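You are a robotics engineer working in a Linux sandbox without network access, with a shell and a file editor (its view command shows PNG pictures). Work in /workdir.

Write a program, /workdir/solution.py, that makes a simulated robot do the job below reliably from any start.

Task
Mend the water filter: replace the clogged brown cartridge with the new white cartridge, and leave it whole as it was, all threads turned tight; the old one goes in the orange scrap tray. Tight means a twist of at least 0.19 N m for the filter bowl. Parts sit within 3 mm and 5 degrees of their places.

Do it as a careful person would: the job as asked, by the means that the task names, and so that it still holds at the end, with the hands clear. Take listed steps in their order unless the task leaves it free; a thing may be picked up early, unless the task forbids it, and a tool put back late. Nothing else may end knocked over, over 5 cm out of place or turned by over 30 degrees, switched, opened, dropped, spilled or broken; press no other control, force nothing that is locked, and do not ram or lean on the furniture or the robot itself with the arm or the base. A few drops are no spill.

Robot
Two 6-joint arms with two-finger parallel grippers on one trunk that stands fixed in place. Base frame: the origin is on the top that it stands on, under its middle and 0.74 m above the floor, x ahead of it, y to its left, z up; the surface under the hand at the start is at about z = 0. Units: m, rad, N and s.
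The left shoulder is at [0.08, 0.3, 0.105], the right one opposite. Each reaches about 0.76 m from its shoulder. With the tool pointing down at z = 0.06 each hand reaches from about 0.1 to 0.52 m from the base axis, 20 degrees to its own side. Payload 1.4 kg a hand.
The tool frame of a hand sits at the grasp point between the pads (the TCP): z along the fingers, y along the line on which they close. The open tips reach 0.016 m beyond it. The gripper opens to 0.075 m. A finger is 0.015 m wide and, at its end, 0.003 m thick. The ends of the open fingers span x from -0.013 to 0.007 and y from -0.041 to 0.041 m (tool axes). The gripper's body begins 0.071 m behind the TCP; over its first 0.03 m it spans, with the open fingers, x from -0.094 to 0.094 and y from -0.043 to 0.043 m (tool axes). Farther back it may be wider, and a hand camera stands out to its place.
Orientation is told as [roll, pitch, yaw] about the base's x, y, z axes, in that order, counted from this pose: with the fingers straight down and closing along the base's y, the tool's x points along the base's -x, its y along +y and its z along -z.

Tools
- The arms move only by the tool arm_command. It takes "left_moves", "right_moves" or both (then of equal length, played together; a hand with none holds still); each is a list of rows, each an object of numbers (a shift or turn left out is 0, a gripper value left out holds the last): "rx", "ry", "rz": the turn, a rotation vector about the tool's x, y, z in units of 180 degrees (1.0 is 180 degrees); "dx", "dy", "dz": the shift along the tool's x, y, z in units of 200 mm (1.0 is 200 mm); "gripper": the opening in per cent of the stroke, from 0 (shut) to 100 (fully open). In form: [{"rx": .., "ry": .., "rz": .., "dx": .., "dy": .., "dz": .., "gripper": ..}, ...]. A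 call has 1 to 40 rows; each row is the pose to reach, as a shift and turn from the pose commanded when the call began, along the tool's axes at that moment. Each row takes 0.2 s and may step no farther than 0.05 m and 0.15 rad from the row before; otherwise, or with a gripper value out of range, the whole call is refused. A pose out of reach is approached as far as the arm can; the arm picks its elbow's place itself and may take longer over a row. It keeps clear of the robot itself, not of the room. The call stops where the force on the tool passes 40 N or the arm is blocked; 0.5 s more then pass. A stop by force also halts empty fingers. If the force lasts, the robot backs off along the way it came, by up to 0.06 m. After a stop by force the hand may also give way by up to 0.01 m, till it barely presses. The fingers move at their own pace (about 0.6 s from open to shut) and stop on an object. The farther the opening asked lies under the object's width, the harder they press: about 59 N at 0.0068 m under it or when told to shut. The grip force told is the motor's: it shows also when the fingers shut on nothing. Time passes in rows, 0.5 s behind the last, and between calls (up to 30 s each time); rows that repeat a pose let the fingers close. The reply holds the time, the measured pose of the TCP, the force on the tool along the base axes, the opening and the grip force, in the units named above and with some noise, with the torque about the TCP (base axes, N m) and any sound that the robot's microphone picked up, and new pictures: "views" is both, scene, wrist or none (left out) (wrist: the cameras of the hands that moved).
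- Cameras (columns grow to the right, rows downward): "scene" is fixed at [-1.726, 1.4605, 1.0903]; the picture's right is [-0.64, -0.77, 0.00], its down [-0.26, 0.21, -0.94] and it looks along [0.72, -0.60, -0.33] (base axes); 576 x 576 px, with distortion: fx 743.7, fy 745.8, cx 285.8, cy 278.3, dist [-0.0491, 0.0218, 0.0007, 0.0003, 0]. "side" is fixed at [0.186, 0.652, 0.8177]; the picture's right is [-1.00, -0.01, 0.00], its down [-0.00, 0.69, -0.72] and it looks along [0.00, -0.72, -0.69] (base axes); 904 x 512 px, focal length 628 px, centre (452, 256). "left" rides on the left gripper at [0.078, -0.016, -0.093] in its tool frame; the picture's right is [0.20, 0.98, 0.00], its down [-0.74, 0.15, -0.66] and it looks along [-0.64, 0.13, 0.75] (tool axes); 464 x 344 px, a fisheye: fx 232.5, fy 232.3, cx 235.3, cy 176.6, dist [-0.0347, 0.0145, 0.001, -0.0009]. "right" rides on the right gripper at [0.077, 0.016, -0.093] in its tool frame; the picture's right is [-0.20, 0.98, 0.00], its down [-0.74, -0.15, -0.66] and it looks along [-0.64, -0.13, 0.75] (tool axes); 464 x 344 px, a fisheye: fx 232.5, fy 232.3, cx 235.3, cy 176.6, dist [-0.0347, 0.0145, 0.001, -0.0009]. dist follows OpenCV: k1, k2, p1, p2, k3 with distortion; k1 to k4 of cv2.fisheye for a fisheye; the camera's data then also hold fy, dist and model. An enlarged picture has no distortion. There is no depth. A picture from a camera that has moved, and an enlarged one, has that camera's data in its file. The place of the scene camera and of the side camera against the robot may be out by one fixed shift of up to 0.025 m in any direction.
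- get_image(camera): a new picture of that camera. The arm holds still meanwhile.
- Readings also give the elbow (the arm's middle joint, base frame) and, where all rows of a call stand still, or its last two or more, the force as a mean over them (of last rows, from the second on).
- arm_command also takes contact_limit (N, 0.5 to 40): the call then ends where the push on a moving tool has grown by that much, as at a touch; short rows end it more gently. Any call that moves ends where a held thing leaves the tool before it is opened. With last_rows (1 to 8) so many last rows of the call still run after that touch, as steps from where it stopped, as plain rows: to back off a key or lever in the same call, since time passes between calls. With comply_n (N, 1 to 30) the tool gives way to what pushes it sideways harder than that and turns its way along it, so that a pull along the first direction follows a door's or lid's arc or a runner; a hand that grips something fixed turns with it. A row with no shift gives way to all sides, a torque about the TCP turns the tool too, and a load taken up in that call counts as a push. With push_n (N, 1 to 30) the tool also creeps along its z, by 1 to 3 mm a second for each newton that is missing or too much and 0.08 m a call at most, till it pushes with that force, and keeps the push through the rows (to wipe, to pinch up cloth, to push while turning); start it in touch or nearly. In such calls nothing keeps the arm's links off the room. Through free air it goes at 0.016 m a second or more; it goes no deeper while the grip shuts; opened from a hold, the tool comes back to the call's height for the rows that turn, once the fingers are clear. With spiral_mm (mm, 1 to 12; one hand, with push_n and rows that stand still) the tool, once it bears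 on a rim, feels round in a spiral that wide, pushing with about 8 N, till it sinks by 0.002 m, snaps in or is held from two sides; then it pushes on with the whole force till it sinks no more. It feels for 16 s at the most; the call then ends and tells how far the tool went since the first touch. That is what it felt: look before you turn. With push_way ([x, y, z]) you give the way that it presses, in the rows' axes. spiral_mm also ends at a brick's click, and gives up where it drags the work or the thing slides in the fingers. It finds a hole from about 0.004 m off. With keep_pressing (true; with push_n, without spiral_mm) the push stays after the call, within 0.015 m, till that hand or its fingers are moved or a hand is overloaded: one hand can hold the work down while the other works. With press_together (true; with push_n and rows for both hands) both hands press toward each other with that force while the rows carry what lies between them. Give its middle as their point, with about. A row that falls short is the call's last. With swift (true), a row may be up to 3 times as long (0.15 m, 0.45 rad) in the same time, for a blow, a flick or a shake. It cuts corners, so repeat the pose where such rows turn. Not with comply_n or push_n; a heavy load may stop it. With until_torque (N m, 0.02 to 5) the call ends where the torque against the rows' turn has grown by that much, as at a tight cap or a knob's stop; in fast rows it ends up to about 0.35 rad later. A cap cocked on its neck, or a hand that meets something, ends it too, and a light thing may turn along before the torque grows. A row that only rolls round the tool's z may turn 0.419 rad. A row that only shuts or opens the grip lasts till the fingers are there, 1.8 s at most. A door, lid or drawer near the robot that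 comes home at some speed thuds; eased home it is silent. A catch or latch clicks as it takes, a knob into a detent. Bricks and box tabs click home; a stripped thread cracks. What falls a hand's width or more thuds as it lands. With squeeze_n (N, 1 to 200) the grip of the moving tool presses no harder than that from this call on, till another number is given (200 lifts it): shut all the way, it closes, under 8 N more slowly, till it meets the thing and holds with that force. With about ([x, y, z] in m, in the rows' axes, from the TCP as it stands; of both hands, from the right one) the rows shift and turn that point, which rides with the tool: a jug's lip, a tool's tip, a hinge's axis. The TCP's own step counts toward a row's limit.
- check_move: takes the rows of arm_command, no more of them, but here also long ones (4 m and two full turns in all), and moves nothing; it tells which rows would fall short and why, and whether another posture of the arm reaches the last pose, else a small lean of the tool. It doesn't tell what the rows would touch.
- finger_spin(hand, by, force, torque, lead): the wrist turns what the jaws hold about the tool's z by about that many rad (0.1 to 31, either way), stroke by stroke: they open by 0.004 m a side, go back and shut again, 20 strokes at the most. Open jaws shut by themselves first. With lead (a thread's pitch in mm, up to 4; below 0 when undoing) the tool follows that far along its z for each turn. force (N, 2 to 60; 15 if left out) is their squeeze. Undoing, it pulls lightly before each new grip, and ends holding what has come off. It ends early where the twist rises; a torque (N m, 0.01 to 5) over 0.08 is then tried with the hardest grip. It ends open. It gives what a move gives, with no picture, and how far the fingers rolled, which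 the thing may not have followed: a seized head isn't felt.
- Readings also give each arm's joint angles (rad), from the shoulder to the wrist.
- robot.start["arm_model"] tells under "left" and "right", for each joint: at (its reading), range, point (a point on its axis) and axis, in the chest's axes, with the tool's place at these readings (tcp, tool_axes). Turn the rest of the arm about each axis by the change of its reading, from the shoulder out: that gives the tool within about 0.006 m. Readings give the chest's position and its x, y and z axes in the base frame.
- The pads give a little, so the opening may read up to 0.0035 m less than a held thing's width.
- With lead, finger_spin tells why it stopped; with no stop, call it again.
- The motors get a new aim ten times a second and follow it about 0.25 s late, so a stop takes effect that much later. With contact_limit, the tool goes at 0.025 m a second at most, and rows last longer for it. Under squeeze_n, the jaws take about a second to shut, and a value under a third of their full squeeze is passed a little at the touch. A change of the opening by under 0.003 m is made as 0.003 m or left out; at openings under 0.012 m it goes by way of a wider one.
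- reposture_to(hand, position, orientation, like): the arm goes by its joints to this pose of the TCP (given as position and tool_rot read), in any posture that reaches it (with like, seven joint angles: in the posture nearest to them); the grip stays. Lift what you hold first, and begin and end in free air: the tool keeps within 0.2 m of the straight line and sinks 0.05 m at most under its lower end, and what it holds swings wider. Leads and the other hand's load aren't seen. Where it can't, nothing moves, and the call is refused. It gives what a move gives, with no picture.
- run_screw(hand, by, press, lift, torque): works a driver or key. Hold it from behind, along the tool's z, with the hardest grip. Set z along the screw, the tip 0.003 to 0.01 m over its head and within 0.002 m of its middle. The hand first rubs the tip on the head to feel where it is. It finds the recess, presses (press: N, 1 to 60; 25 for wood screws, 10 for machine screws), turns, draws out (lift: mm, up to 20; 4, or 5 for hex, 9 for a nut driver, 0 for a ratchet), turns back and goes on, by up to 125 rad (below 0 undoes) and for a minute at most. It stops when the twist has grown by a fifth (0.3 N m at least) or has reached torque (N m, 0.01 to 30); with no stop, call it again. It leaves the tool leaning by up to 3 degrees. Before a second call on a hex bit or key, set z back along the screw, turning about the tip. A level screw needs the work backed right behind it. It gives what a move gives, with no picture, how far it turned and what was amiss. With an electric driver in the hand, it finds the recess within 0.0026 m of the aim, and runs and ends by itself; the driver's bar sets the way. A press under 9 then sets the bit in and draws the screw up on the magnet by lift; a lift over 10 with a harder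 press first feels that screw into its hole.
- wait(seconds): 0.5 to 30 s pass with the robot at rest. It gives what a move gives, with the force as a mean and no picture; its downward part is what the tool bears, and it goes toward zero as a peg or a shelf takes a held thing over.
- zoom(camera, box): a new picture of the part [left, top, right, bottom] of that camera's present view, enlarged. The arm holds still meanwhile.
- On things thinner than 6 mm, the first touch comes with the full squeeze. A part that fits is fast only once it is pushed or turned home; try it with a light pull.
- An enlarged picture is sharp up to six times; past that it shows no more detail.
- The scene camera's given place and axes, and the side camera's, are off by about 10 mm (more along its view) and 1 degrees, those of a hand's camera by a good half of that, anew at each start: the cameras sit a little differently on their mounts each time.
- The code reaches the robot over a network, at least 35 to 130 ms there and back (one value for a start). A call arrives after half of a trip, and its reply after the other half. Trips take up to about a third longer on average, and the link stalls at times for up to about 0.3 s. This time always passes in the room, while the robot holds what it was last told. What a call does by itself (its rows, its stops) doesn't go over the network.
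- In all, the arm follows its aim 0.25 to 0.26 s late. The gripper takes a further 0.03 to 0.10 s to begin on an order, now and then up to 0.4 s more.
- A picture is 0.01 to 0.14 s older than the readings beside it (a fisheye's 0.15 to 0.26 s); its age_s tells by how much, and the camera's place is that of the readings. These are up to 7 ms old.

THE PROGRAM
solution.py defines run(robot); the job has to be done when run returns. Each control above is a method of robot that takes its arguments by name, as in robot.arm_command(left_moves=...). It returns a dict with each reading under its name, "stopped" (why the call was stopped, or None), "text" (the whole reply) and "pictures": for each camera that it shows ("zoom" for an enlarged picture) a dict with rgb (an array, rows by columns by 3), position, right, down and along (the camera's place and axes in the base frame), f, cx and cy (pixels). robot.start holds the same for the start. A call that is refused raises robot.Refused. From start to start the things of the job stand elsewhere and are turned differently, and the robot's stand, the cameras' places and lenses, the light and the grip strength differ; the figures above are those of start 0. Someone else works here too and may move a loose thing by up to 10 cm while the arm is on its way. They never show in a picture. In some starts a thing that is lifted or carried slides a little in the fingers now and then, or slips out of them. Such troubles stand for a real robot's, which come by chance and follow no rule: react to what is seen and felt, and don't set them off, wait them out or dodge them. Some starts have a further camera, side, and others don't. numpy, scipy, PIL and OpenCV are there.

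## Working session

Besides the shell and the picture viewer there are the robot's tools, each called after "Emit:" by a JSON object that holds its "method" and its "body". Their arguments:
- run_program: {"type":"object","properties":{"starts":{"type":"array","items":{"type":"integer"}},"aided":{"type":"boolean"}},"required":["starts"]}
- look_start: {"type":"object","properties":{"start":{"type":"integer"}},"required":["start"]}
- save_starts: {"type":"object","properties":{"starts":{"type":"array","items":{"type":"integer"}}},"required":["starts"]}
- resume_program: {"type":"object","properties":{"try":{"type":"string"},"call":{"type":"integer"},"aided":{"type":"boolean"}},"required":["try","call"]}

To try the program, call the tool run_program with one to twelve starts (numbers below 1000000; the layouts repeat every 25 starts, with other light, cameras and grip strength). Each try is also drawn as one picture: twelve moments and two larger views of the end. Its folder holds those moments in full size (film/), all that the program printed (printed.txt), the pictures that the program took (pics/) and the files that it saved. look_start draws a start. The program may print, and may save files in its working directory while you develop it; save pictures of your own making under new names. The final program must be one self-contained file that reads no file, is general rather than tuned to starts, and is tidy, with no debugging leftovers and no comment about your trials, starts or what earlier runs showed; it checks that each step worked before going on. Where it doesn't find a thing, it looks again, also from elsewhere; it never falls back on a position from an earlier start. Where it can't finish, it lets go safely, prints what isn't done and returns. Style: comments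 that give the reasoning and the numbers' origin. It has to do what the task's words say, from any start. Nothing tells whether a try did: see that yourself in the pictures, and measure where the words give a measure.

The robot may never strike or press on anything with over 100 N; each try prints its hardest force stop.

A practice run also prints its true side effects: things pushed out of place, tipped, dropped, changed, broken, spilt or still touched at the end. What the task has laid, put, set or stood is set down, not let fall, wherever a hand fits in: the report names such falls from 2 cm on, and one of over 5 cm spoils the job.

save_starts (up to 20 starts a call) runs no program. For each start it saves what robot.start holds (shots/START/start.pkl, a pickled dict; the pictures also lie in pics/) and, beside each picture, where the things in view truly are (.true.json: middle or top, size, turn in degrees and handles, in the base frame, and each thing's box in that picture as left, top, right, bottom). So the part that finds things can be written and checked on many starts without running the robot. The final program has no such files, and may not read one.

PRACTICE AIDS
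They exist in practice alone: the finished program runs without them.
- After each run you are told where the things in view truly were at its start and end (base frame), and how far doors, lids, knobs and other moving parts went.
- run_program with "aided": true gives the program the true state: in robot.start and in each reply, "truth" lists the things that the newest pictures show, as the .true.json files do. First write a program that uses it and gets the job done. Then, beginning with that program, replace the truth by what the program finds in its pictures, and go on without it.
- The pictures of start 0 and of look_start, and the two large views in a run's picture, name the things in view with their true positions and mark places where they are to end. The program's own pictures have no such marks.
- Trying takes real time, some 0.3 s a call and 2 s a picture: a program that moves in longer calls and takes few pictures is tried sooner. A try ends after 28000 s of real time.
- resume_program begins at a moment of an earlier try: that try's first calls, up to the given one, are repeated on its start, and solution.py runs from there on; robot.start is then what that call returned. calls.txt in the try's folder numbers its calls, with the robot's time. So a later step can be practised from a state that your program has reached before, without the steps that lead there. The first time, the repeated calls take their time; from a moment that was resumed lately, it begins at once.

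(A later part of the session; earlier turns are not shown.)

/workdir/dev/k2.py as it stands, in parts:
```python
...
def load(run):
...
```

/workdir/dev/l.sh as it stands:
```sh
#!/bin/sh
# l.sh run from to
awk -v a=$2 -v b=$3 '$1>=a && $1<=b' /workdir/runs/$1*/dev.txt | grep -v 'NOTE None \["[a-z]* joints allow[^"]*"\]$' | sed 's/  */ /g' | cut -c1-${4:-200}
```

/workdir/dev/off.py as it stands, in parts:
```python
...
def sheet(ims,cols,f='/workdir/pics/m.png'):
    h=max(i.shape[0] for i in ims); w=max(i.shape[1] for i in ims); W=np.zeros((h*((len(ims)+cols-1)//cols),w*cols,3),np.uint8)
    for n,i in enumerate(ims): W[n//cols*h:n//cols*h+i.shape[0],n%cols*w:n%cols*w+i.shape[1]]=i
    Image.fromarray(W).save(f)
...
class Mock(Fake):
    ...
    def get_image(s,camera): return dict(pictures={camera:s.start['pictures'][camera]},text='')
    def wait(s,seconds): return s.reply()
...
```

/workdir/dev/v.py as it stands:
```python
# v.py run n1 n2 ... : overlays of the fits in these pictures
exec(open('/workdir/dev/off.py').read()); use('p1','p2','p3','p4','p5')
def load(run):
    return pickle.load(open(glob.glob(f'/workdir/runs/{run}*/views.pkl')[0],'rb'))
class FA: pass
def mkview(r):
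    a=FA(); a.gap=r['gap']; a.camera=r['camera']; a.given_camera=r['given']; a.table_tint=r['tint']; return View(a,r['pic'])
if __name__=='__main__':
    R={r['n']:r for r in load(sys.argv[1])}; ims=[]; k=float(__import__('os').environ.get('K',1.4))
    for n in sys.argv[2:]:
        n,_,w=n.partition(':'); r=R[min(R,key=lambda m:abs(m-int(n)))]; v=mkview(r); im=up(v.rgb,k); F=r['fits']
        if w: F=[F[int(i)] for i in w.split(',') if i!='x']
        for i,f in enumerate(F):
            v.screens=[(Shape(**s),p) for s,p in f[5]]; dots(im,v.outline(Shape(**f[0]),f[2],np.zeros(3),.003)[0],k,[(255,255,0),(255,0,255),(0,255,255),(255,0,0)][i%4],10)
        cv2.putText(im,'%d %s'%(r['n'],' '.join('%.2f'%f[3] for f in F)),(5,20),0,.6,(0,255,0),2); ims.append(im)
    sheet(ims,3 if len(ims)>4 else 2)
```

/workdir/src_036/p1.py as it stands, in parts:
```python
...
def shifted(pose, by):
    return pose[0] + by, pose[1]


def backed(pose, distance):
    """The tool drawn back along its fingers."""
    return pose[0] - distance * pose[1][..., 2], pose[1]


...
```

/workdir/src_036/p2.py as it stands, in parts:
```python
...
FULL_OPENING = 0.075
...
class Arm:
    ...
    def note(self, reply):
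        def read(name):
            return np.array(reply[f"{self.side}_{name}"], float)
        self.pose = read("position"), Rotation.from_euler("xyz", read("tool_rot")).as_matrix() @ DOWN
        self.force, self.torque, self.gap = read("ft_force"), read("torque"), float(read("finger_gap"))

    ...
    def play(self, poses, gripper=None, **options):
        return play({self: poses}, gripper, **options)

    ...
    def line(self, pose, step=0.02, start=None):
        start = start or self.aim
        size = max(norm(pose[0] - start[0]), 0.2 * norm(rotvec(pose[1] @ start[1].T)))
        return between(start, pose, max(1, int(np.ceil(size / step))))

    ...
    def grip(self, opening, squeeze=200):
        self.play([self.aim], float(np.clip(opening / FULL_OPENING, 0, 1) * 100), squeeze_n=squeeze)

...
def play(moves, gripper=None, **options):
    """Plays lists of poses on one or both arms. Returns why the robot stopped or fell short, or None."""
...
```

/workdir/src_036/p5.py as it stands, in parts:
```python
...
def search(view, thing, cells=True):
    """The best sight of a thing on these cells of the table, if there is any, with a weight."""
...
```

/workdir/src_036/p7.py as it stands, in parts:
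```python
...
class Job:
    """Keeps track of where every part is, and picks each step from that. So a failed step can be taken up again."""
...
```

View /workdir/runs/036_start164/film.png

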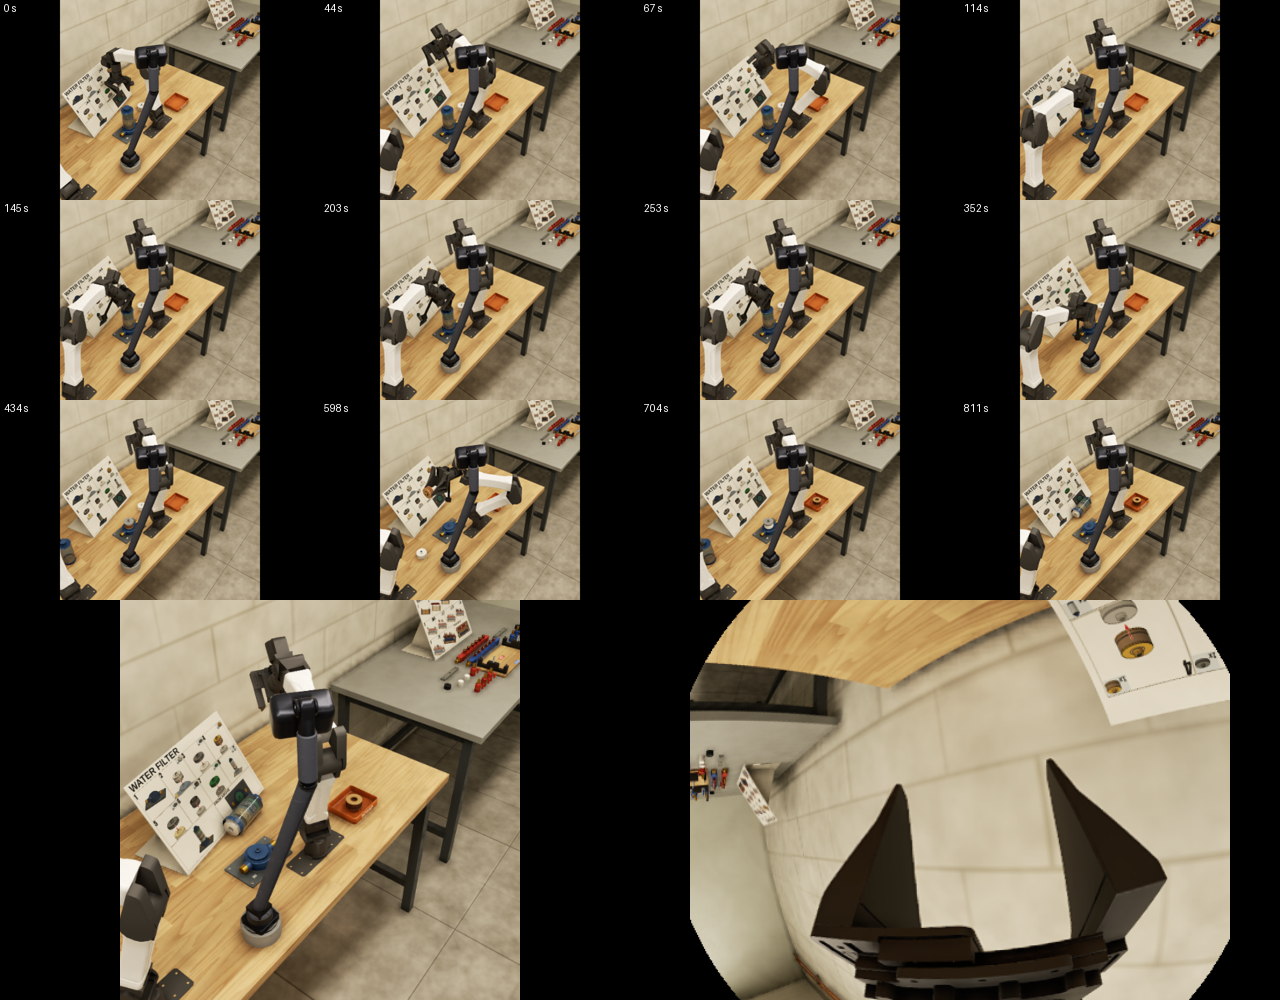

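```bash
cd /workdir; sh dev/l.sh 036_start164 538 646 230 | grep -v "head pan" | cut -c1-260 | tail -150
```

```text
 573 712.3 fit 0.79 L0.48 at [443.4 218.7 -1.1] moved [0.9 1.0 0.7] lean [1.1 0.3] <- follow
 574 713.8 . l n2 p [440.4 219.7 24.2] aim-p [-0.7 0.5 1.8] [-0.4 0.3 -0.3] F [-1.3 0.1 -2. ] T [30.0 -80.0 30.0] gap 74.9
 575 713.8 fit 0.79 L0.47 at [442.8 219.2 -1.1] moved [-0.6 0.5 0.0] lean [1.2 0.4] <- follow
 576 715.6 . l n1 g0 30 p [439.8 219.6 24.5] aim-p [-0.1 0.6 1.5] [-0.3 0.1 -0.2] F [ 3.3 -0.6 0.5] T [10.0 10.0 50.0] gap 53.8
 577 715.6 fit 0.78 L0.29 at [442.5 218.3 -0.9] moved [-0.3 -0.8 0.2] lean [0.9 0.4] <- follow
 578 719.0 . l n13 p [438.2 220.7 66.2] aim-p [1.5 -0.6 4.7] [-0.3 -0.3 -0.4] F [ 0.1 -1.3 -3.2] T [40.0 -50.0 80.0] gap 53.8
 579 719.0 > parting resin cartridge res+upp+car+str 
 579 719.0 fit 0.40 L0.49 at [444.2 218.1 3.4] moved [1.6 -0.3 4.3] lean [1.6 0.2] <- fit
 579 719.0 fit 0.82 L0.29 at [440.6 219.5 41.0] moved [0.0 0.0 0.1] lean [1.3 0.4] <- fit
 579 719.0 < parting res+upp+car+str
 579 719.0 > recover
 579 719.0 STEP ['bas+whi+low', 'bow'] ['res+upp+car+str', None]
 579 719.0 > stack left filter -1.3579
 581 727.4 . l n30 p [159.4 -158.2 145.7] aim-p [0.2 -3.2 1.8] [-0.8 -0.0 -0.4] F [-1.7 5.4 -2.9] T [10.0 10.0 60.0] gap 53.8
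 582 727.4 fit 0.90 L0.35 at [159.8 -161.2 120.5] moved [-0.0 -0.3 0.2] lean [0.7 -0.8] <- fit
 582 727.4 fit 0.89 L0.35 at [159.8 -161.2 120.5] moved [-0.0 -0.3 0.2] lean [0.7 -0.8] <- fit
 582 727.4 fit 0.77 L0.89 at [163.3 -167.8 4.3] moved [3.0 -3.7 4.3] lean [2.0 0.7] <- first_sight
 582 727.4 > centre left filter 0.1220 0.0030
 583 728.7 . l n2 p [167.3 -161.0 149.9] aim-p [0.5 -2.8 1.5] [-0.4 0.3 -0.6] F [-1.4 5.9 -4.2] T [10.0 -30.0 40.0] gap 53.8
 584 728.7 fit 0.89 L0.35 at [167.2 -164.5 125.0] moved [0.0 -0.1 0.0] lean [1.8 0.4] <- fit
 584 728.7 fit 0.90 L0.35 at [167.2 -164.5 125.0] moved [0.0 -0.1 0.0] lean [1.8 0.4] <- fit
 584 728.7 fit 0.78 L0.88 at [164.4 -167.4 4.5] moved [1.2 0.4 0.1] lean [2.1 0.8] <- follow
 584 728.7 > centre left filter 0.0980 0.0020
 585 730.4 . l n4 p [168.5 -162.2 125.6] aim-p [-0.1 -1.9 3.3] [-0.9 -0.1 -0.7] F [ 1.1 -5.7 0.3] T [70.0 10.0 50.0] gap 53.8
 586 730.4 fit 0.84 L0.35 at [168.3 -165.8 100.7] moved [-0.0 0.3 -0.0] lean [2.4 0.5] <- fit
 586 730.4 fit 0.84 L0.35 at [168.3 -165.8 100.7] moved [-0.0 0.3 -0.0] lean [2.5 0.5] <- fit
 586 730.4 fit 0.72 L0.85 at [165.7 -168.6 6.4] moved [1.3 -1.2 1.9] lean [2.1 0.9] <- follow
 586 730.4 > centre left filter 0.0890 0.0010
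 587 731.7 . l n2 p [168.2 -162.8 119.4] aim-p [1.3 -3.2 2.9] [-0.9 -0.3 -0.3] F [ 1.3 -6.5 0.8] T [30.0 40.0 30.0] gap 53.8
 588 731.7 fit 0.84 L0.31 at [168.1 -166.4 94.8] moved [-0.0 0.0 -0.0] lean [2.1 0.7] <- fit
 588 731.7 fit 0.83 L0.30 at [168.1 -166.4 94.8] moved [-0.0 0.1 -0.1] lean [2.1 0.6] <- fit
 588 731.7 fit 0.76 L0.85 at [165.2 -168.0 6.5] moved [-0.5 0.6 0.2] lean [2.1 0.8] <- follow
 589 734.2 . l n8 p [167.2 -164.0 108.8] aim-p [0.9 -1.6 -0.2] [-0.6 -0.3 0.6] F [ 1.5 -5.2 3.4] T [60.0 0.0 -80.0] gap 53.8
 590 734.2 fit 0.87 L0.35 at [166.9 -167.2 83.8] moved [-0.0 -0.2 0.0] lean [2.1 0.8] <- fit
 590 734.2 fit 0.84 L0.30 at [166.9 -167.2 83.7] moved [-0.1 -0.2 -0.0] lean [2.1 0.7] <- fit
 590 734.2 fit 0.75 L0.84 at [164.2 -167.4 6.2] moved [-1.0 0.6 -0.4] lean [1.8 0.4] <- follow
 590 734.2 OFFSET [-0.4 -0.2 0.6]
 590 734.2 > withdraw left
 591 735.3 . l n1 p [166.3 -163.8 109.1] aim-p [0.6 -0.2 -0.1] [0.1 0.0 0.1] F [-0.4 0.9 -2.2] T [-20.0 -60.0 -20.0] gap 53.8
 592 736.3 . l n1 g100 200 p [166.0 -164.1 109.1] aim-p [0.9 0.1 -0.1] [0.0 0.1 0.1] F [-0.3 0.1 -1.3] T [80.0 10.0 -10.0] gap 74.6
 593 739.3 . l n12 p [159.7 -111.7 202.9] aim-p [-1.1 2.7 0.9] [0.5 0.2 -0.6] F [ 0. -0.8 -2. ] T [-40.0 -40.0 40.0] gap 74.6
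 594 739.3 fit 0.71 L1.55 at [162.3 -165.5 5.0] moved [-7.5 0.1 5.0] lean [2.0 -0.1] <- first_sight
 594 739.3 > recover
 594 739.3 STEP ['bas+whi+low+res+upp+car+str', 'bow'] [None, None]
 594 739.3 > take bowl bow left h0.058/t52 -1.1950
 595 740.5 . l n1 g100 200 p [159.7 -111.5 203.0] aim-p [-1.1 2.5 0.8] [0.5 0.2 -0.6] F [ 0.8 -0.9 -2.1] T [-50.0 -40.0 10.0] gap 74.6
 597 749.7 . l n37 p [250.3 224.1 109.1] aim-p [1.0 0.8 3.1] [-0.5 -0.1 -0.1] F [-1.5 -0.4 -1.3] T [90.0 50.0 10.0] gap 74.6
 598 749.7 fit 0.75 L0.60 at [277.1 159.0 4.8] moved [1.2 -3.6 4.8] lean [-0.6 1.7] <- first_sight
 598 749.7 > close_in left bowl 0.0761
 599 750.9 . l n2 p [253.3 225.8 115.5] aim-p [-3.1 -2.1 0.3] [-0.4 0.6 -0.8] F [-1.7 -2.2 -2. ] T [60.0 -10.0 30.0] gap 74.6
 600 750.9 fit 0.75 L0.59 at [277.7 159.4 5.2] moved [0.6 0.4 0.3] lean [-0.8 1.7] <- follow
 601 752.5 . l n4 p [259.4 204.0 101.6] aim-p [0.9 1.8 -2.2] [0.7 -0.0 0.2] F [1. 1.5 2. ] T [-30.0 30.0 -20.0] gap 74.6
 602 752.5 fit 0.79 L0.59 at [277.5 161.5 3.0] moved [-0.2 2.1 -2.2] lean [-0.7 1.3] <- follow
 603 753.7 . l n2 p [260.1 207.3 97.4] aim-p [-2.3 1.7 -2.6] [1.1 0.4 -0.2] F [-0.4 -0.5 -0.3] T [-40.0 -60.0 -10.0] gap 74.6
 604 753.7 fit 0.80 L0.59 at [276.7 161.7 3.1] moved [-0.8 0.2 0.1] lean [-0.6 1.4] <- follow
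 605 755.7 . l n5 p [267.4 185.5 80.1] aim-p [1.3 0.1 -1.5] [0.3 -0.0 0.2] F [0.6 1.4 1.6] T [-50.0 30.0 -40.0] gap 74.6
 606 755.7 fit 0.82 L0.59 at [276.1 161.5 2.0] moved [-0.6 -0.2 -1.1] lean [-0.6 1.4] <- follow
 607 757.2 . l n4 p [273.3 170.6 66.1] aim-p [0.8 -0.6 -0.6] [0.2 -0.1 0.2] F [0.6 1. 1.9] T [0.0 50.0 -50.0] gap 74.6
 608 757.2 fit 0.85 L0.35 at [276.0 163.1 1.5] moved [-0.1 1.6 -0.5] lean [-0.4 1.1] <- follow
 609 758.6 . l n1 g0 30 p [273.3 169.9 66.1] aim-p [0.8 0.1 -0.6] [0.0 -0.1 0.3] F [0.8 2.9 1.5] T [-20.0 -10.0 -60.0] gap 66.9
 610 758.6 fit 0.88 L0.26 at [276.2 163.2 1.6] moved [0.2 0.1 0.1] lean [-0.3 0.9] <- follow
 611 762.0 . l n13 p [272.6 172.9 109.2] aim-p [-0.1 -1.8 2.6] [-0.4 -0.5 -0.6] F [-0.8 -0.2 -4.6] T [10.0 -40.0 -10.0] gap 66.9
 612 762.0 > parting bowl bow 
 612 762.0 fit 0.35 L0.40 at [275.3 165.8 3.1] moved [-1.0 2.6 1.5] lean [-0.4 0.7] <- fit
 612 762.0 fit 0.90 L0.26 at [274.8 166.4 44.9] moved [0.0 0.1 0.1] lean [0.2 0.4] <- fit
 612 762.0 < parting bow
 612 762.0 > recover
 612 762.0 STEP ['bas+whi+low+res+upp+car+str'] ['bow', None]
 612 762.0 > stack left filter -1.3376
 614 766.8 . l n18 p [151.7 -86.3 240.3] aim-p [0.9 -4.6 4.8] [-1.4 -1.0 -0.2] F [0.6 0.6 0.7] T [80.0 50.0 0.0] gap 66.9
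 615 766.8 fit 0.77 L0.26 at [152.3 -91.8 176.1] moved [-0.1 0.3 0.1] lean [0.8 -0.6] <- fit
 615 766.8 fit 0.77 L0.26 at [152.2 -91.3 176.4] moved [-0.2 0.8 0.3] lean [0.9 -0.9] <- fit
 615 766.8 fit 0.76 L0.40 at [166.6 -168.0 0.9] moved [-4.0 -2.2 0.9] lean [0.5 -1.3] <- first_sight
 615 766.8 > centre left filter 0.1805 0.0030
 616 769.5 . l n9 p [167.8 -167.3 245.1] aim-p [-0.7 0.4 -0.8] [0.7 -0.4 0.1] F [-2. 5.1 -4.8] T [-80.0 60.0 -10.0] gap 66.9
 617 769.5 fit 0.78 L0.26 at [168.6 -171.9 180.7] moved [-0.0 -0.2 0.0] lean [0.3 -1.1] <- fit
 617 769.5 fit 0.79 L0.26 at [168.7 -172.0 180.7] moved [-0.0 -0.2 0.0] lean [0.2 -1.1] <- fit
 617 769.5 fit 0.88 L0.11 at [169.2 -165.7 3.0] moved [2.5 2.3 2.1] lean [0.6 -1.0] <- follow
 618 770.8 . l n2 p [172.5 -164.5 247.0] aim-p [-2.5 2.7 1.7] [0.1 0.0 -0.4] F [ 0.1 1.1 -5. ] T [-40.0 20.0 70.0] gap 66.9
 619 770.8 fit 0.77 L0.26 at [173.3 -169.1 182.7] moved [0.0 -0.1 -0.1] lean [0.6 -1.2] <- fit
 619 770.8 fit 0.75 L0.26 at [173.3 -169.1 182.7] moved [0.0 -0.1 -0.1] lean [0.6 -1.1] <- fit
 619 770.8 fit 0.90 L0.11 at [170.2 -165.5 3.8] moved [1.0 0.3 0.8] lean [0.8 -0.9] <- follow
 619 770.8 > centre left filter 0.1567 0.0020
 620 772.3 . l n3 p [170.7 -161.9 225.1] aim-p [-1.3 -2.3 2.0] [-1.4 0.3 -0.3] F [ 1.4 -3.7 0.9] T [100.0 -30.0 30.0] gap 66.9
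 621 772.3 fit 0.78 L0.26 at [171.2 -166.6 160.8] moved [-0.1 0.1 -0.1] lean [0.9 -1.5] <- fit
 621 772.3 fit 0.77 L0.26 at [171.2 -166.6 160.7] moved [-0.1 0.1 -0.1] lean [0.9 -1.4] <- fit
 621 772.3 fit 0.75 L0.26 at [169.7 -168.0 6.0] moved [-0.5 -2.5 2.1] lean [0.6 -0.2] <- follow
 622 773.5 . l n2 p [169.4 -162.5 226.8] aim-p [-0.3 -2.3 3.2] [-0.9 0.2 0.1] F [ 0.4 -1.3 -1. ] T [110.0 0.0 -90.0] gap 66.9
 623 773.5 fit 0.76 L0.26 at [170.2 -168.4 162.5] moved [-0.0 0.0 0.0] lean [0.7 -0.1] <- fit
 623 773.5 fit 0.74 L0.26 at [170.0 -168.2 162.6] moved [-0.1 0.2 0.1] lean [0.8 -0.2] <- fit
 623 773.5 fit 0.83 L0.24 at [168.6 -168.1 5.0] moved [-1.1 -0.1 -0.9] lean [0.7 -0.1] <- follow
 623 773.5 > centre left filter 0.1329 0.0020
 624 775.2 . l n4 p [168.6 -161.9 201.2] aim-p [0.2 -2.2 3.5] [-0.8 -0.0 0.2] F [ 1.4 -4. 1.6] T [120.0 -40.0 -40.0] gap 66.9
 625 775.2 fit 0.80 L0.26 at [169.5 -167.9 137.0] moved [0.1 0.0 0.0] lean [0.8 -0.2] <- fit
 625 775.2 fit 0.81 L0.26 at [169.5 -167.8 137.0] moved [0.1 0.1 0.0] lean [0.8 -0.2] <- fit
 625 775.2 fit 0.73 L0.41 at [168.8 -169.2 5.7] moved [0.2 -1.1 0.7] lean [0.3 0.4] <- follow
 625 775.2 > centre left filter 0.1091 0.0020
 626 776.8 . l n4 p [168.1 -161.9 179.0] aim-p [0.5 -1.1 2.2] [-0.8 -0.6 0.1] F [ 2. -3.8 0.5] T [60.0 20.0 -40.0] gap 66.9
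 627 776.8 fit 0.76 L0.26 at [169.0 -168.3 115.1] moved [-0.0 0.2 0.1] lean [0.4 0.1] <- fit
 627 776.8 fit 0.78 L0.26 at [169.0 -168.5 115.1] moved [-0.0 0.0 0.0] lean [0.4 0.2] <- fit
 627 776.8 fit 0.71 L0.42 at [168.4 -168.9 5.9] moved [-0.4 0.2 0.2] lean [0.3 0.3] <- follow
 627 776.8 > centre left filter 0.0853 0.0020
 628 778.5 . l n4 p [168.3 -162.6 155.1] aim-p [0.2 -1.6 0.1] [0.1 -0.6 -0.1] F [0. 0.4 0.4] T [90.0 70.0 10.0] gap 66.9
 629 778.5 fit 0.88 L0.26 at [169.7 -169.4 90.4] moved [-0.0 -0.0 -0.0] lean [0.2 0.6] <- fit
 629 778.5 fit 0.87 L0.26 at [169.7 -169.5 90.3] moved [0.0 -0.1 -0.1] lean [0.1 0.7] <- fit
 629 778.5 fit 0.74 L0.71 at [168.0 -168.0 4.1] moved [-0.4 0.9 -1.8] lean [0.6 0.1] <- follow
 629 778.5 > centre left filter 0.0615 0.0020
 630 780.2 . l n4 p [168.8 -162.5 129.8] aim-p [-1.7 -0.8 -0.9] [-0.1 0.5 -0.4] F [ 1.2 -0.5 0.6] T [70.0 -10.0 -30.0] gap 66.9
 631 780.2 fit 0.87 L0.26 at [169.8 -168.8 65.6] moved [0.1 -0.1 0.1] lean [0.3 0.4] <- fit
 631 780.2 fit 0.86 L0.26 at [169.8 -168.9 65.6] moved [0.1 -0.1 0.1] lean [0.3 0.4] <- fit
 631 780.2 fit 0.74 L0.92 at [168.1 -169.1 4.3] moved [0.0 -1.1 0.2] lean [0.7 0.3] <- follow
 631 780.2 > centre left filter 0.0525 0.0010
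 632 781.5 . l n2 p [169.7 -163.0 121.4] aim-p [-2.6 -1.1 -1.1] [-0.3 0.8 -0.0] F [-0.8 0.1 0.8] T [90.0 -30.0 0.0] gap 66.9
 633 781.5 fit 0.84 L0.26 at [170.7 -169.6 57.0] moved [-0.0 0.0 -0.1] lean [0.6 0.5] <- fit
 633 781.5 fit 0.84 L0.26 at [170.7 -169.6 57.0] moved [-0.0 0.0 -0.1] lean [0.6 0.5] <- fit
 633 781.5 fit 0.76 L0.99 at [168.6 -169.1 3.6] moved [0.5 -0.0 -0.7] lean [0.8 0.3] <- follow
 634 782.9 . l n2 p [168.1 -163.3 120.4] aim-p [-3.0 1.2 -2.2] [0.3 0.9 -0.3] F [-1. 1.5 0.2] T [50.0 -30.0 -10.0] gap 66.9
 635 782.9 fit 0.81 L0.26 at [168.7 -169.4 56.0] moved [-0.1 0.3 0.0] lean [0.9 0.3] <- fit
 635 782.9 fit 0.82 L0.26 at [168.7 -169.4 56.1] moved [-0.1 0.3 0.1] lean [0.9 0.3] <- fit
 635 782.9 fit 0.77 L0.99 at [166.9 -168.9 4.0] moved [-1.7 0.2 0.4] lean [0.8 0.3] <- follow
 636 784.2 . l n2 p [167.2 -163.5 120.4] aim-p [-3.3 2.4 -0.9] [0.4 0.5 -0.4] F [-0.2 1. -2.2] T [-20.0 -70.0 30.0] gap 66.9
 637 784.2 fit 0.80 L0.26 at [167.8 -169.5 56.3] moved [0.0 -0.0 0.0] lean [0.9 0.3] <- fit
 637 784.2 fit 0.79 L0.26 at [167.8 -169.4 56.3] moved [-0.0 0.0 0.0] lean [0.9 0.2] <- fit
 637 784.2 fit 0.78 L0.99 at [166.2 -169.0 4.4] moved [-0.7 -0.1 0.4] lean [0.8 0.2] <- follow
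 638 785.5 . l n2 p [166.4 -163.1 120.4] aim-p [-1.9 2.5 -0.1] [0.5 0.1 -0.1] F [ 1.1 -3.8 -0.9] T [0.0 10.0 -40.0] gap 66.9
 639 785.5 fit 0.81 L0.26 at [166.8 -169.4 56.1] moved [-0.0 -0.1 -0.2] lean [0.8 0.4] <- fit
 639 785.5 fit 0.81 L0.26 at [166.8 -169.3 56.1] moved [-0.0 -0.0 -0.1] lean [0.8 0.4] <- fit
 639 785.5 fit 0.74 L0.97 at [166.5 -169.1 5.0] moved [0.3 -0.1 0.6] lean [0.7 0.2] <- follow
 640 788.1 . l n8 p [167.0 -163.6 110.7] aim-p [-0.7 -0.3 -3.2] [0.3 -0.2 -0.1] F [-0.5 1.7 3. ] T [190.0 50.0 40.0] gap 66.9
 641 788.1 fit 0.59 L0.25 at [168.4 -170.2 46.8] moved [0.4 -0.1 0.4] lean [0.2 1.4] <- fit
 641 788.1 fit 0.58 L0.25 at [168.8 -171.6 45.8] moved [0.8 -1.5 -0.6] lean [-0.4 3.8] <- fit
 641 788.1 fit 0.59 L0.25 at [169.4 -175.3 45.5] moved [1.6 -5.0 11.1] lean [-1.7 9.9] <- fit
 641 788.1 fit 0.50 L0.46 at [169.1 -178.8 26.7] moved [1.3 -8.4 3.3] lean [0.6 1.6] <- fit
 641 788.1 fit 0.55 L0.49 at [170.0 -182.8 -4.6] moved [2.3 -12.3 -17.0] lean [-0.5 4.4] <- fit
 641 788.1 fit 0.50 L0.40 at [169.4 -176.0 -9.8] moved [1.9 -5.3 -11.2] lean [-0.6 4.4] <- fit
 641 788.1 fit 0.48 L0.35 at [169.9 -177.9 -18.8] moved [2.6 -7.1 -9.2] lean [-0.9 5.1] <- fit
 641 788.1 fit 0.59 L0.41 at [167.8 -174.7 -22.9] moved [0.6 -3.9 -2.3] lean [1.0 -1.2] <- fit
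 641 788.1 fit 0.57 L0.41 at [167.6 -174.5 -22.9] moved [0.5 -3.5 8.7] lean [1.0 -1.2] <- fit
 641 788.1 fit 0.72 L0.96 at [167.5 -169.0 3.7] moved [1.0 0.0 -1.3] lean [0.4 0.6] <- follow
 641 788.1 OFFSET [-1.6 -0.7 2.6]
 641 788.1 > withdraw left
 642 789.6 . l n1 p [168.3 -163.9 111.6] aim-p [-1.2 -0.1 -0.5] [0.0 0.1 -0.1] F [-1.2 0.5 -1.2] T [40.0 50.0 60.0] gap 66.9
 643 790.4 . l n1 g100 200 p [168.0 -166.6 113.7] aim-p [-0.9 2.6 -2.6] [0.9 0.3 0.0] F [-0.6 -3.6 0.7] T [50.0 20.0 30.0] gap 74.9
 644 792.8 . l n9 p [155.0 -106.9 158.5] aim-p [-2.3 4.9 -3.4] [1.8 0.8 0.1] F [ 0.3 -3.9 1. ] T [-30.0 -10.0 -10.0] gap 74.9
 645 792.8 fit 0.38 L0.74 at [165.6 -171.4 0.5] moved [-3.0 2.1 0.5] lean [0.1 1.0] <- first_sight
 645 792.8 ! TROUBLE the filter can't be made out
 645 792.8 > recover
 645 792.8 STEP ['bas+whi+low+res+upp+car+str+bow'] [None, None]
 645 792.8 > tighten
 646 794.1 . l n1 g100 200 p [154.9 -106.6 158.3] aim-p [-2.2 4.6 -3.2] [1.8 0.7 0.1] F [ 1.2 -2.7 1.4] T [-50.0 -20.0 10.0] gap 74.9
```

```bash
cd /workdir; grep LOOK runs/036_start164/dev.txt | awk '$1>=545' | sed 's/  */ /g' | cut -c1-260 | tail -8; K=1.25 python3 dev/v.py 036_start164 615:2 631:0,2 639:0,2 641:0,9 645 649
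```

```text
(no output)
```

View /workdir/pics/m.png

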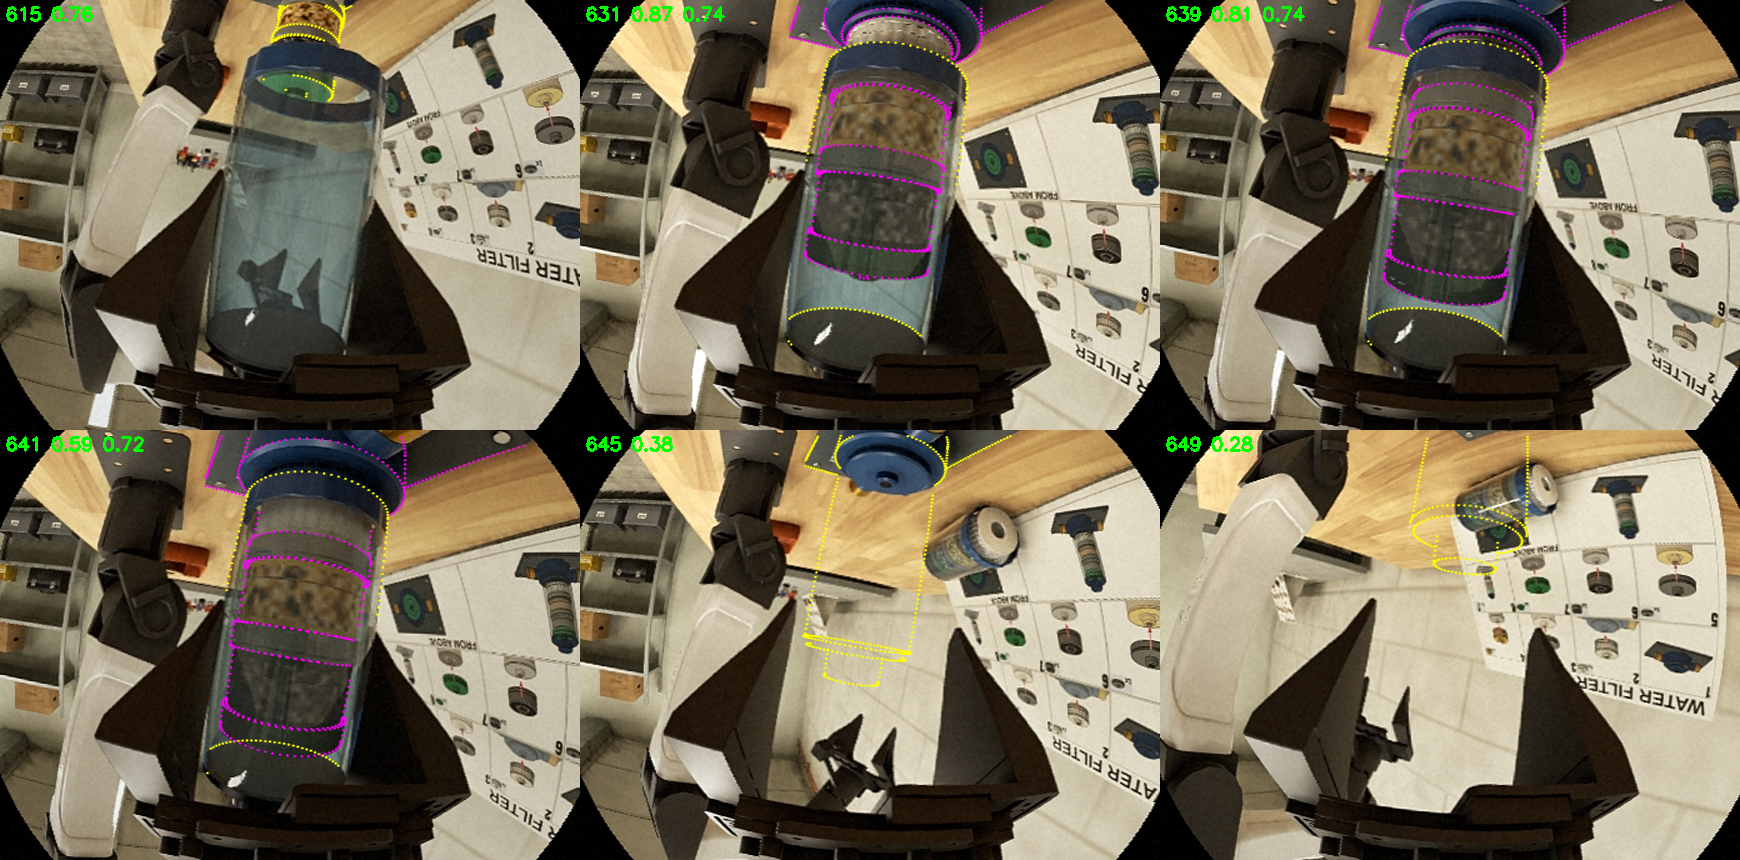

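```bash
cd /workdir; cat > dev/q4.py <<'EOF'
import glob,re,sys,numpy as np
def P(l): return np.array(re.search(r' p \[(.*?)\]',l).group(1).split(),float)
for f in sorted(sum((glob.glob(f'/workdir/runs/{r}_*/dev.txt') for r in sys.argv[1:]),[])):
    L=[re.sub(' +',' ',l) for l in open(f) if 'NOTE' not in l]; bowl=False
    for i,l in enumerate(L):
        if 'STEP' in l: bowl="'bow'" in l.split('] [')[1]
        if 'OFFSET' in l and bowl:
            mv=[x for x in L[:i] if re.search(r' \. [lr] ',x)][-1]; nx=[x for x in L[i:i+14] if re.search(r' \. [lr] ',x)]
            fs=[x for x in L[i:i+14] if 'first_sight' in x or '<- find' in x]
            print(f[14:-8],l.split()[0],l.split('OFFSET')[1].strip(),'|',re.search(r'aim-p.*gap',mv).group(0)[:-4],'| relax',(P(nx[0])-P(mv)).round(1),'open',(P(nx[1])-P(nx[0])).round(1),re.findall(r'Y\S+',mv+nx[1]+nx[2]),fs and fs[0].split()[3])
EOF
python3 dev/q4.py 032 035 036; cat runs/036_start164/calls.txt | sed -n 636,650p | cut -c1-200; ls runs/036_start164/film
```

```text
032_start41 638 [-0.9 -0.6 0.9] | aim-p [0.6 1.3 -2.3] [0.2 0.1 0.6] F [ 1. -1.4 -0.6] T [190.0 30.0 -60.0] | relax [-0.3 -0.3  0.3] open [ 0.2  0.4 -0.2] [] 0.50
032_start44 658 [-0.4 -0.3 1.9] | aim-p [2.5 -0.4 -3.9] [-0.1 0.0 -1.1] F [-0.2 -1.6 0.5] T [-60.0 30.0 30.0] | relax [-0.2 -0.3  0.9] open [0.3 1.8 1.6] ['Y-37/115', 'Y-37/113', 'Y-37/113'] 0.57
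032_start51 535 [0.9 0.5 -1.0] | aim-p [-0.1 1.8 -2.3] [0.8 0.2 -0.1] F [-0.2 -1.8 9. ] T [210.0 340.0 80.0] | relax [ 0.1 -0.3  0.5] open [ 0.2 -0.1  0. ] ['Y-167/113', 'Y-167/113', 'Y-167/113'] 0.75
032_start74 654 [-1.0 0.4 -0.5] | aim-p [0.7 0.9 -1.1] [0.1 -0.2 0.2] F [-2.6 -2.4 5.9] T [-220.0 -260.0 -140.0] | relax [-0.6  0.2  0.5] open [0.6 0.6 0.7] ['Y-157/113', 'Y-157/113', 'Y-157/113'] 0.71
032_start75 655 [-0.1 0.6 -0.1] | aim-p [0.9 0.2 -1.7] [-0.2 -0.6 -0.0] F [1.2 1.9 4.1] T [230.0 370.0 -230.0] | relax [-0.1 -0.2  0.3] open [ 0.3 -2.   3.6] ['Y-88/113', 'Y-88/113', 'Y-88/113'] 0.75
032_start81 535 [-0.8 -0.9 -0.7] | aim-p [-0.2 -1.0 -0.9] [-0.2 0.1 -0.5] F [0.2 0.7 7.1] T [250.0 140.0 -40.0] | relax [1.1 0.6 0.5] open [ 0.  -0.4 -0.1] ['Y-21/113', 'Y-21/113', 'Y-21/113'] 0.63
032_start82 634 [-0.9 -0.4 -0.8] | aim-p [1.9 -1.3 -1.0] [-0.0 -0.7 0.1] F [ 1. -0.3 4.9] T [80.0 100.0 -30.0] | relax [-0.5 -0.1  0.2] open [-0.5 -1.7  0.7] ['Y-39/113', 'Y-39/113', 'Y-39/113'] 0.53
032_start89 618 [0.4 0.6 1.0] | aim-p [-0.5 -1.0 -3.0] [0.1 -0.0 -0.6] F [-0.7 6.5 -1. ] T [80.0 10.0 30.0] | relax [ 0.9 -0.3  2.1] open [-0.3 -0.1  0.5] [] 0.65
032_start93 564 [-0.5 -0.7 -0.8] | aim-p [1.5 -0.8 -0.7] [-0.2 -0.8 -0.2] F [-0.1 2.5 2.6] T [-140.0 280.0 -30.0] | relax [0.5 0.1 0.3] open [ 0.6 -1.   0.6] ['Y-80/113', 'Y-80/113', 'Y-80/113'] 0.71
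032_start94 679 [1.0 0.3 0.7] | aim-p [-1.8 -0.2 -2.6] [0.6 0.0 0.5] F [ 0.1 -2.5 3.8] T [-210.0 -30.0 -100.0] | relax [-1.   0.5  0.7] open [0.2 0.9 0.9] ['Y-67/113', 'Y-67/113', 'Y-67/113'] 0.65
035_start130 589 [-1.2 0.2 -0.9] | aim-p [1.9 0.2 -1.5] [0.2 0.4 -0.6] F [-2.7 2.2 2. ] T [-330.0 -310.0 -80.0] | relax [-1.   0.5  0.4] open [0.  1.6 0.8] ['Y-87/113', 'Y-87/113', 'Y-87/113'] 0.71
035_start132 619 [-0.4 -0.5 -0.8] | aim-p [0.5 -3.3 0.2] [-1.0 0.2 -0.2] F [-0.7 2.2 3.8] T [30.0 -10.0 20.0] | relax [-0.4  0.   0.1] open [0.2 0.  0.3] ['Y-65/113', 'Y-65/113', 'Y-65/113'] 0.67
035_start134 570 [1.3 -0.6 0.0] | aim-p [-1.6 -0.2 -2.6] [0.1 0.2 0.3] F [ 0. -0.7 4.7] T [-240.0 -100.0 -40.0] | relax [-0.2  0.3  0.6] open [-0.2  1.1  1.5] [] 0.69
035_start136 552 [0.6 -0.5 -0.4] | aim-p [-1.8 0.8 -0.4] [0.5 0.0 0.5] F [-3.1 -1.9 7.1] T [-300.0 -160.0 -240.0] | relax [0.2 0.2 0. ] open [1.5 2.3 1.6] [] 0.64
035_start138 507 [-0.6 -0.5 -0.4] | aim-p [-0.1 -0.4 -0.8] [-0.1 0.0 0.9] F [ 2.5 -0.7 4.5] T [250.0 330.0 -250.0] | relax [ 0.  -0.2 -0.1] open [ 0.3 -0.6 -0.2] ['Y90/113', 'Y90/113', 'Y90/113'] 0.61
035_start140 561 [-0.6 0.6 -0.4] | aim-p [-0.3 0.8 -1.6] [0.1 -0.3 0.5] F [-1.8 -0.7 5.5] T [-170.0 -150.0 -250.0] | relax [-0.1  0.2  0.3] open [0.2 1.5 1.3] [] 0.68
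035_start141 652 [0.9 0.2 -0.7] | aim-p [0.8 -1.8 -1.9] [-0.7 0.3 0.6] F [-2.2 -0.3 8.7] T [360.0 -310.0 -10.0] | relax [0.1 0.  0.4] open [-0.4  0.   0. ] ['Y-72/113', 'Y-72/113', 'Y-72/113'] 0.55
035_start142 575 [0.3 -0.3 -0.6] | aim-p [0.4 -2.5 -0.9] [-0.5 0.2 -0.5] F [-1. -1.9 5. ] T [250.0 -260.0 90.0] | relax [-0.7 -0.1 -0.1] open [ 1.3 -0.4  1.1] ['Y-20/113', 'Y-20/113', 'Y-20/113'] 0.70
035_start144 646 [-0.0 0.1 0.1] | aim-p [0.3 0.7 -2.2] [0.1 0.4 -0.6] F [ 0.4 -1.9 4. ] T [-240.0 -20.0 80.0] | relax [1.  0.1 0.6] open [0.  1.2 1.3] ['Y-56/113', 'Y-56/113', 'Y-56/113'] 0.64
035_start67 570 [0.5 0.4 -0.7] | aim-p [-0.5 -2.0 -1.7] [-0.4 0.2 0.4] F [-0.2 0.7 5.7] T [240.0 30.0 -30.0] | relax [-0.9 -0.5  0.4] open [ 0.5 -0.4  0.7] [] 0.70
035_start78 689 [0.5 -0.1 0.2] | aim-p [-0.2 -1.3 -1.5] [0.2 0.4 -0.5] F [0.1 0.5 3.7] T [-220.0 40.0 30.0] | relax [0.1 0.  0. ] open [0.6 2.  1. ] [] 0.69
036_start150 689 [-0.0 -0.3 -0.3] | aim-p [-1.0 -1.4 -1.9] [-0.4 0.5 0.0] F [-0.2 1.9 8. ] T [200.0 40.0 -50.0] | relax [0.3 0.2 0.5] open [ 0.5 -0.9  0.6] ['Y-63/113', 'Y-63/113', 'Y-63/113'] 0.68
036_start151 493 [-0.4 1.4 1.5] | aim-p [0.4 -0.4 -2.0] [-0.7 -0.2 0.3] F [0.6 0.7 1.3] T [10.0 60.0 -10.0] | relax [ 0.6 -0.1  0.9] open [0.6 0.5 0.6] ['Y-61/115', 'Y-61/113', 'Y-61/113'] 0.78
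036_start152 457 [1.8 1.5 0.3] | aim-p [-0.0 -0.7 -0.6] [-0.4 -0.2 -0.3] F [0.9 0.2 0.8] T [30.0 80.0 40.0] | relax [ 0.1 -0.6  0.2] open [1.3 0.4 0.9] [] 0.80
036_start154 523 [0.5 -0.3 -0.4] | aim-p [-0.6 1.2 -1.5] [0.4 -0.1 0.4] F [-0.8 -3.8 9.6] T [-250.0 190.0 -20.0] | relax [-0.4  0.1  0.5] open [0.5 1.8 1. ] ['Y-33/113', 'Y-33/113', 'Y-33/113'] 0.77
036_start156 492 [-0.8 -0.2 -0.6] | aim-p [-0.8 -3.0 -3.7] [-0.1 0.7 -0.3] F [-2. -1.1 6.7] T [-430.0 -240.0 -150.0] | relax [0.3 0.2 0.3] open [-1.2  0.4  0.1] ['Y172/113', 'Y172/113', 'Y172/113'] 0.64
036_start158 502 [1.3 -0.7 0.3] | aim-p [-2.0 -0.1 -1.3] [-0.1 0.6 -0.2] F [1.2 1.8 1.2] T [-190.0 60.0 10.0] | relax [0.5 0.  0.3] open [ 0.6 -0.3 -0.3] ['Y14/113', 'Y14/113', 'Y14/113'] 0.76
036_start160 560 [-0.8 0.7 -0.6] | aim-p [0.1 -0.5 -2.6] [-0.2 0.3 -0.5] F [ 0.1 -0.8 3.2] T [-150.0 90.0 20.0] | relax [0.3 0.1 0.5] open [0.3 1.3 0.7] ['Y94/113', 'Y94/113', 'Y94/113'] 0.75
036_start162 519 [-2.1 -0.1 -0.5] | aim-p [0.1 -0.1 -2.0] [-0.0 -0.3 0.2] F [0.1 2.1 4.1] T [-180.0 -70.0 -240.0] | relax [-0.3  0.2  0.5] open [-0.1  0.   0.1] ['Y17/113', 'Y17/113', 'Y17/113'] 0.73
036_start164 641 [-1.6 -0.7 2.6] | aim-p [-0.7 -0.3 -3.2] [0.3 -0.2 -0.1] F [-0.5 1.7 3. ] T [190.0 50.0 40.0] | relax [ 1.3 -0.3  0.9] open [-0.3 -2.7  2.1] [] 0.38
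036_start168 523 [-0.5 -0.6 -0.6] | aim-p [-1.1 -2.4 -0.9] [-0.5 0.3 -0.6] F [-1.2 2.7 10.2] T [220.0 60.0 -10.0] | relax [0.3 0.1 0.4] open [ 0.5 -1.  -0.2] [] 0.74
036_start170 604 [1.2 -0.1 0.5] | aim-p [1.8 2.7 -2.1] [0.7 0.3 -0.6] F [-0.7 -6.4 7.4] T [-190.0 -400.0 -110.0] | relax [-0.5  0.   0.8] open [0.  1.9 1.8] [] 0.63
036_start171 639 [1.3 -0.1 -0.8] | aim-p [-1.4 0.8 -1.4] [0.0 0.2 0.6] F [-1.8 -1. 1.2] T [-310.0 -270.0 -270.0] | relax [ 0.2 -0.2  0.4] open [0.  0.5 0.4] ['Y-82/113', 'Y-82/113', 'Y-82/113'] 0.69
636 784.2 s arm_command
637 784.3 s get_image
638 785.5 s arm_command
639 785.7 s get_image
640 788.1 s arm_command
641 788.2 s get_image
642 789.6 s arm_command
643 790.4 s arm_command
644 792.8 s arm_command
645 792.9 s get_image
646 794.1 s arm_command
647 794.3 s check_move
648 797.7 s arm_command
649 797.8 s get_image
650 798.9 s arm_command
00_0s.png
01_44s.png
02_67s.png
03_114s.png
04_145s.png
05_203s.png
06_253s.png
07_352s.png
08_434s.png
09_598s.png
10_704s.png
11_811s.png
```

```bash
cd /workdir; cat > src/x1.py <<'EOF'

np.set_printoptions(precision=1, suppress=True, linewidth=250)
def run(robot):
    import pickle
    st=pickle.load(open('/workdir/runs/036_start164/state_612.pkl','rb'))
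    class R_:
        start=st['start']; Refused=robot.Refused
        def __getattr__(s,n): return getattr(robot,n)
    job=Job(R_()); arm=job.arms[0]
    arm.note(robot.wait(seconds=0.5)); arm.aim=shifted(arm.pose,np.array([-0.7,-0.3,-3.2])/1000)
    def show(tag):
        r=robot.get_image(camera='scene'); robot.get_image(camera='left')
        print(tag,'%.1f'%r['t'],arm.pose[0]*1000,arm.force,'%.1f'%(arm.gap*1000),[(t['name'][-9:],np.round(np.array(t['centre'])*1000,1).tolist(),t['tilt']) for t in r.get('truth',[]) if 'centre' in t and any(k in t['name'] for k in('bowl','white','strainer'))])
    show('held')
    arm.play([arm.pose]); show('relaxed')
    arm.grip(FULL_OPENING); show('open')
    for k in range(5):
        arm.play(arm.line(backed(arm.aim,0.012))); show('back%d'%k)
EOF
./b.sh p1.py p2.py p3.py p4.py p5.py p6.py p7.py p8.py x1.py
```

```text
(no output)
```

Emit:
{"method": "resume_program", "body": {"try": "036_start164", "call": 641, "aided": true}}

```text
start 164: the program crashed; ended at 790 s after 3 calls; force stops 0; side effects: wf bowl is still touched; picture: runs/037_start164/film.png
truly, at the start (base frame, m): white cartridge middle [0.233, -0.359, 0.016], turned 84.0 degrees; mesh screen middle [0.165, -0.17, 0.076], turned -90.0 degrees; resin cartridge middle [0.165, -0.17, 0.093], turned -90.0 degrees; mesh screen middle [0.165, -0.17, 0.111], turned -90.0 degrees; carbon cartridge middle [0.165, -0.17, 0.128], turned -90.0 degrees; top strainer middle [0.165, -0.17, 0.146], turned -90.0 degrees; filter bowl middle [0.165, -0.17, 0.107], turned -90.0 degrees; clogged brown cartridge middle [0.165, -0.17, 0.058], turned -90.0 degrees; orange scrap tray top [0.083, -0.521, 0.004], turned -91.0 degrees; filter leaflet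 middle [0.42, -0.194, 0.133], turned -78.0 degrees; orange scrap tray middle [0.083, -0.521, 0.014], turned -91.0 degrees
truly, at the end (base frame, m): 
Traceback (most recent call last):
  File "solution.py", line 1763, in run
    show('held')
    ~~~~^^^^^^^^
  File "solution.py", line 1762, in show
    print(tag,'%.1f'%r['t'],arm.pose[0]*1000,arm.force,'%.1f'%(arm.gap*1000),[(t['name'][-9:],np.round(np.array(t['centre'])*1000,1).tolist(),t['tilt']) for t in r.get('truth',[]) if 'centre' in t and any(k in t['name'] for k in('bowl','white','strainer'))])
                     ~^^^^^
KeyError: 't'
```

```bash
cd /workdir; sed -i "s/'%.1f'%r\['t'\],//" src/x1.py; ./b.sh p1.py p2.py p3.py p4.py p5.py p6.py p7.py p8.py x1.py
```

```text
(no output)
```

Emit:
{"method": "resume_program", "body": {"try": "036_start164", "call": 641, "aided": true}}

```text
start 164: the program ran to its end; ended at 797 s after 24 calls; force stops 0; side effects: none; picture: runs/038_start164/film.png
truly, at the start (base frame, m): white cartridge middle [0.233, -0.359, 0.016], turned 84.0 degrees; mesh screen middle [0.165, -0.17, 0.076], turned -90.0 degrees; resin cartridge middle [0.165, -0.17, 0.093], turned -90.0 degrees; mesh screen middle [0.165, -0.17, 0.111], turned -90.0 degrees; carbon cartridge middle [0.165, -0.17, 0.128], turned -90.0 degrees; top strainer middle [0.165, -0.17, 0.146], turned -90.0 degrees; filter bowl middle [0.165, -0.17, 0.107], turned -90.0 degrees; clogged brown cartridge middle [0.165, -0.17, 0.058], turned -90.0 degrees; orange scrap tray top [0.083, -0.521, 0.004], turned -91.0 degrees; filter leaflet middle [0.42, -0.194, 0.133], turned -78.0 degrees; orange scrap tray middle [0.083, -0.521, 0.014], turned -91.0 degrees
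truly, at the end (base frame, m): 
held [ 167.3 -164.   110.5] [-0.6  1.   1.5] 66.9 []
relaxed [ 167.8 -164.5  111.6] [-0.7  2.5 -2.1] 66.9 []
open [ 168.1 -165.9  113.4] [-0.6 -1.   1.4] 74.9 []
back0 [ 166.5 -161.2  123.6] [ 2.2 -3.7 -0.2] 74.9 []
back1 [ 165.2 -152.4  131.4] [ 0.8 -3.6  1.2] 74.9 []
back2 [ 162.9 -142.8  138.2] [ 0.5 -4.4  0.6] 74.9 []
back3 [ 161.  -133.6  146.7] [ 1.7 -3.9  0.5] 74.9 []
back4 [ 158.2 -124.6  153.3] [ 1.6 -2.5  0.4] 74.9 []
```

```bash
cd /workdir; ls runs/038_start164/pics | head -40; python3 - <<'EOF'
exec(open('/workdir/dev/off.py').read()); import cv2
fs=sorted(glob.glob('/workdir/runs/038_start164/pics/*left.png'))[-8:]
sheet([np.array(Image.open(f).convert('RGB')) for f in fs],4)
EOF
```

```text
694_left.json
694_left.png
696_scene.json
696_scene.png
697_left.json
697_left.png
699_scene.json
699_scene.png
700_left.json
700_left.png
702_scene.json
702_scene.png
703_left.json
703_left.png
705_scene.json
705_scene.png
706_left.json
706_left.png
708_scene.json
708_scene.png
709_left.json
709_left.png
711_scene.json
711_scene.png
712_left.json
712_left.png
714_scene.json
714_scene.png
715_left.json
715_left.png
717_scene.json
717_scene.png
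718_left.json
718_left.png
```

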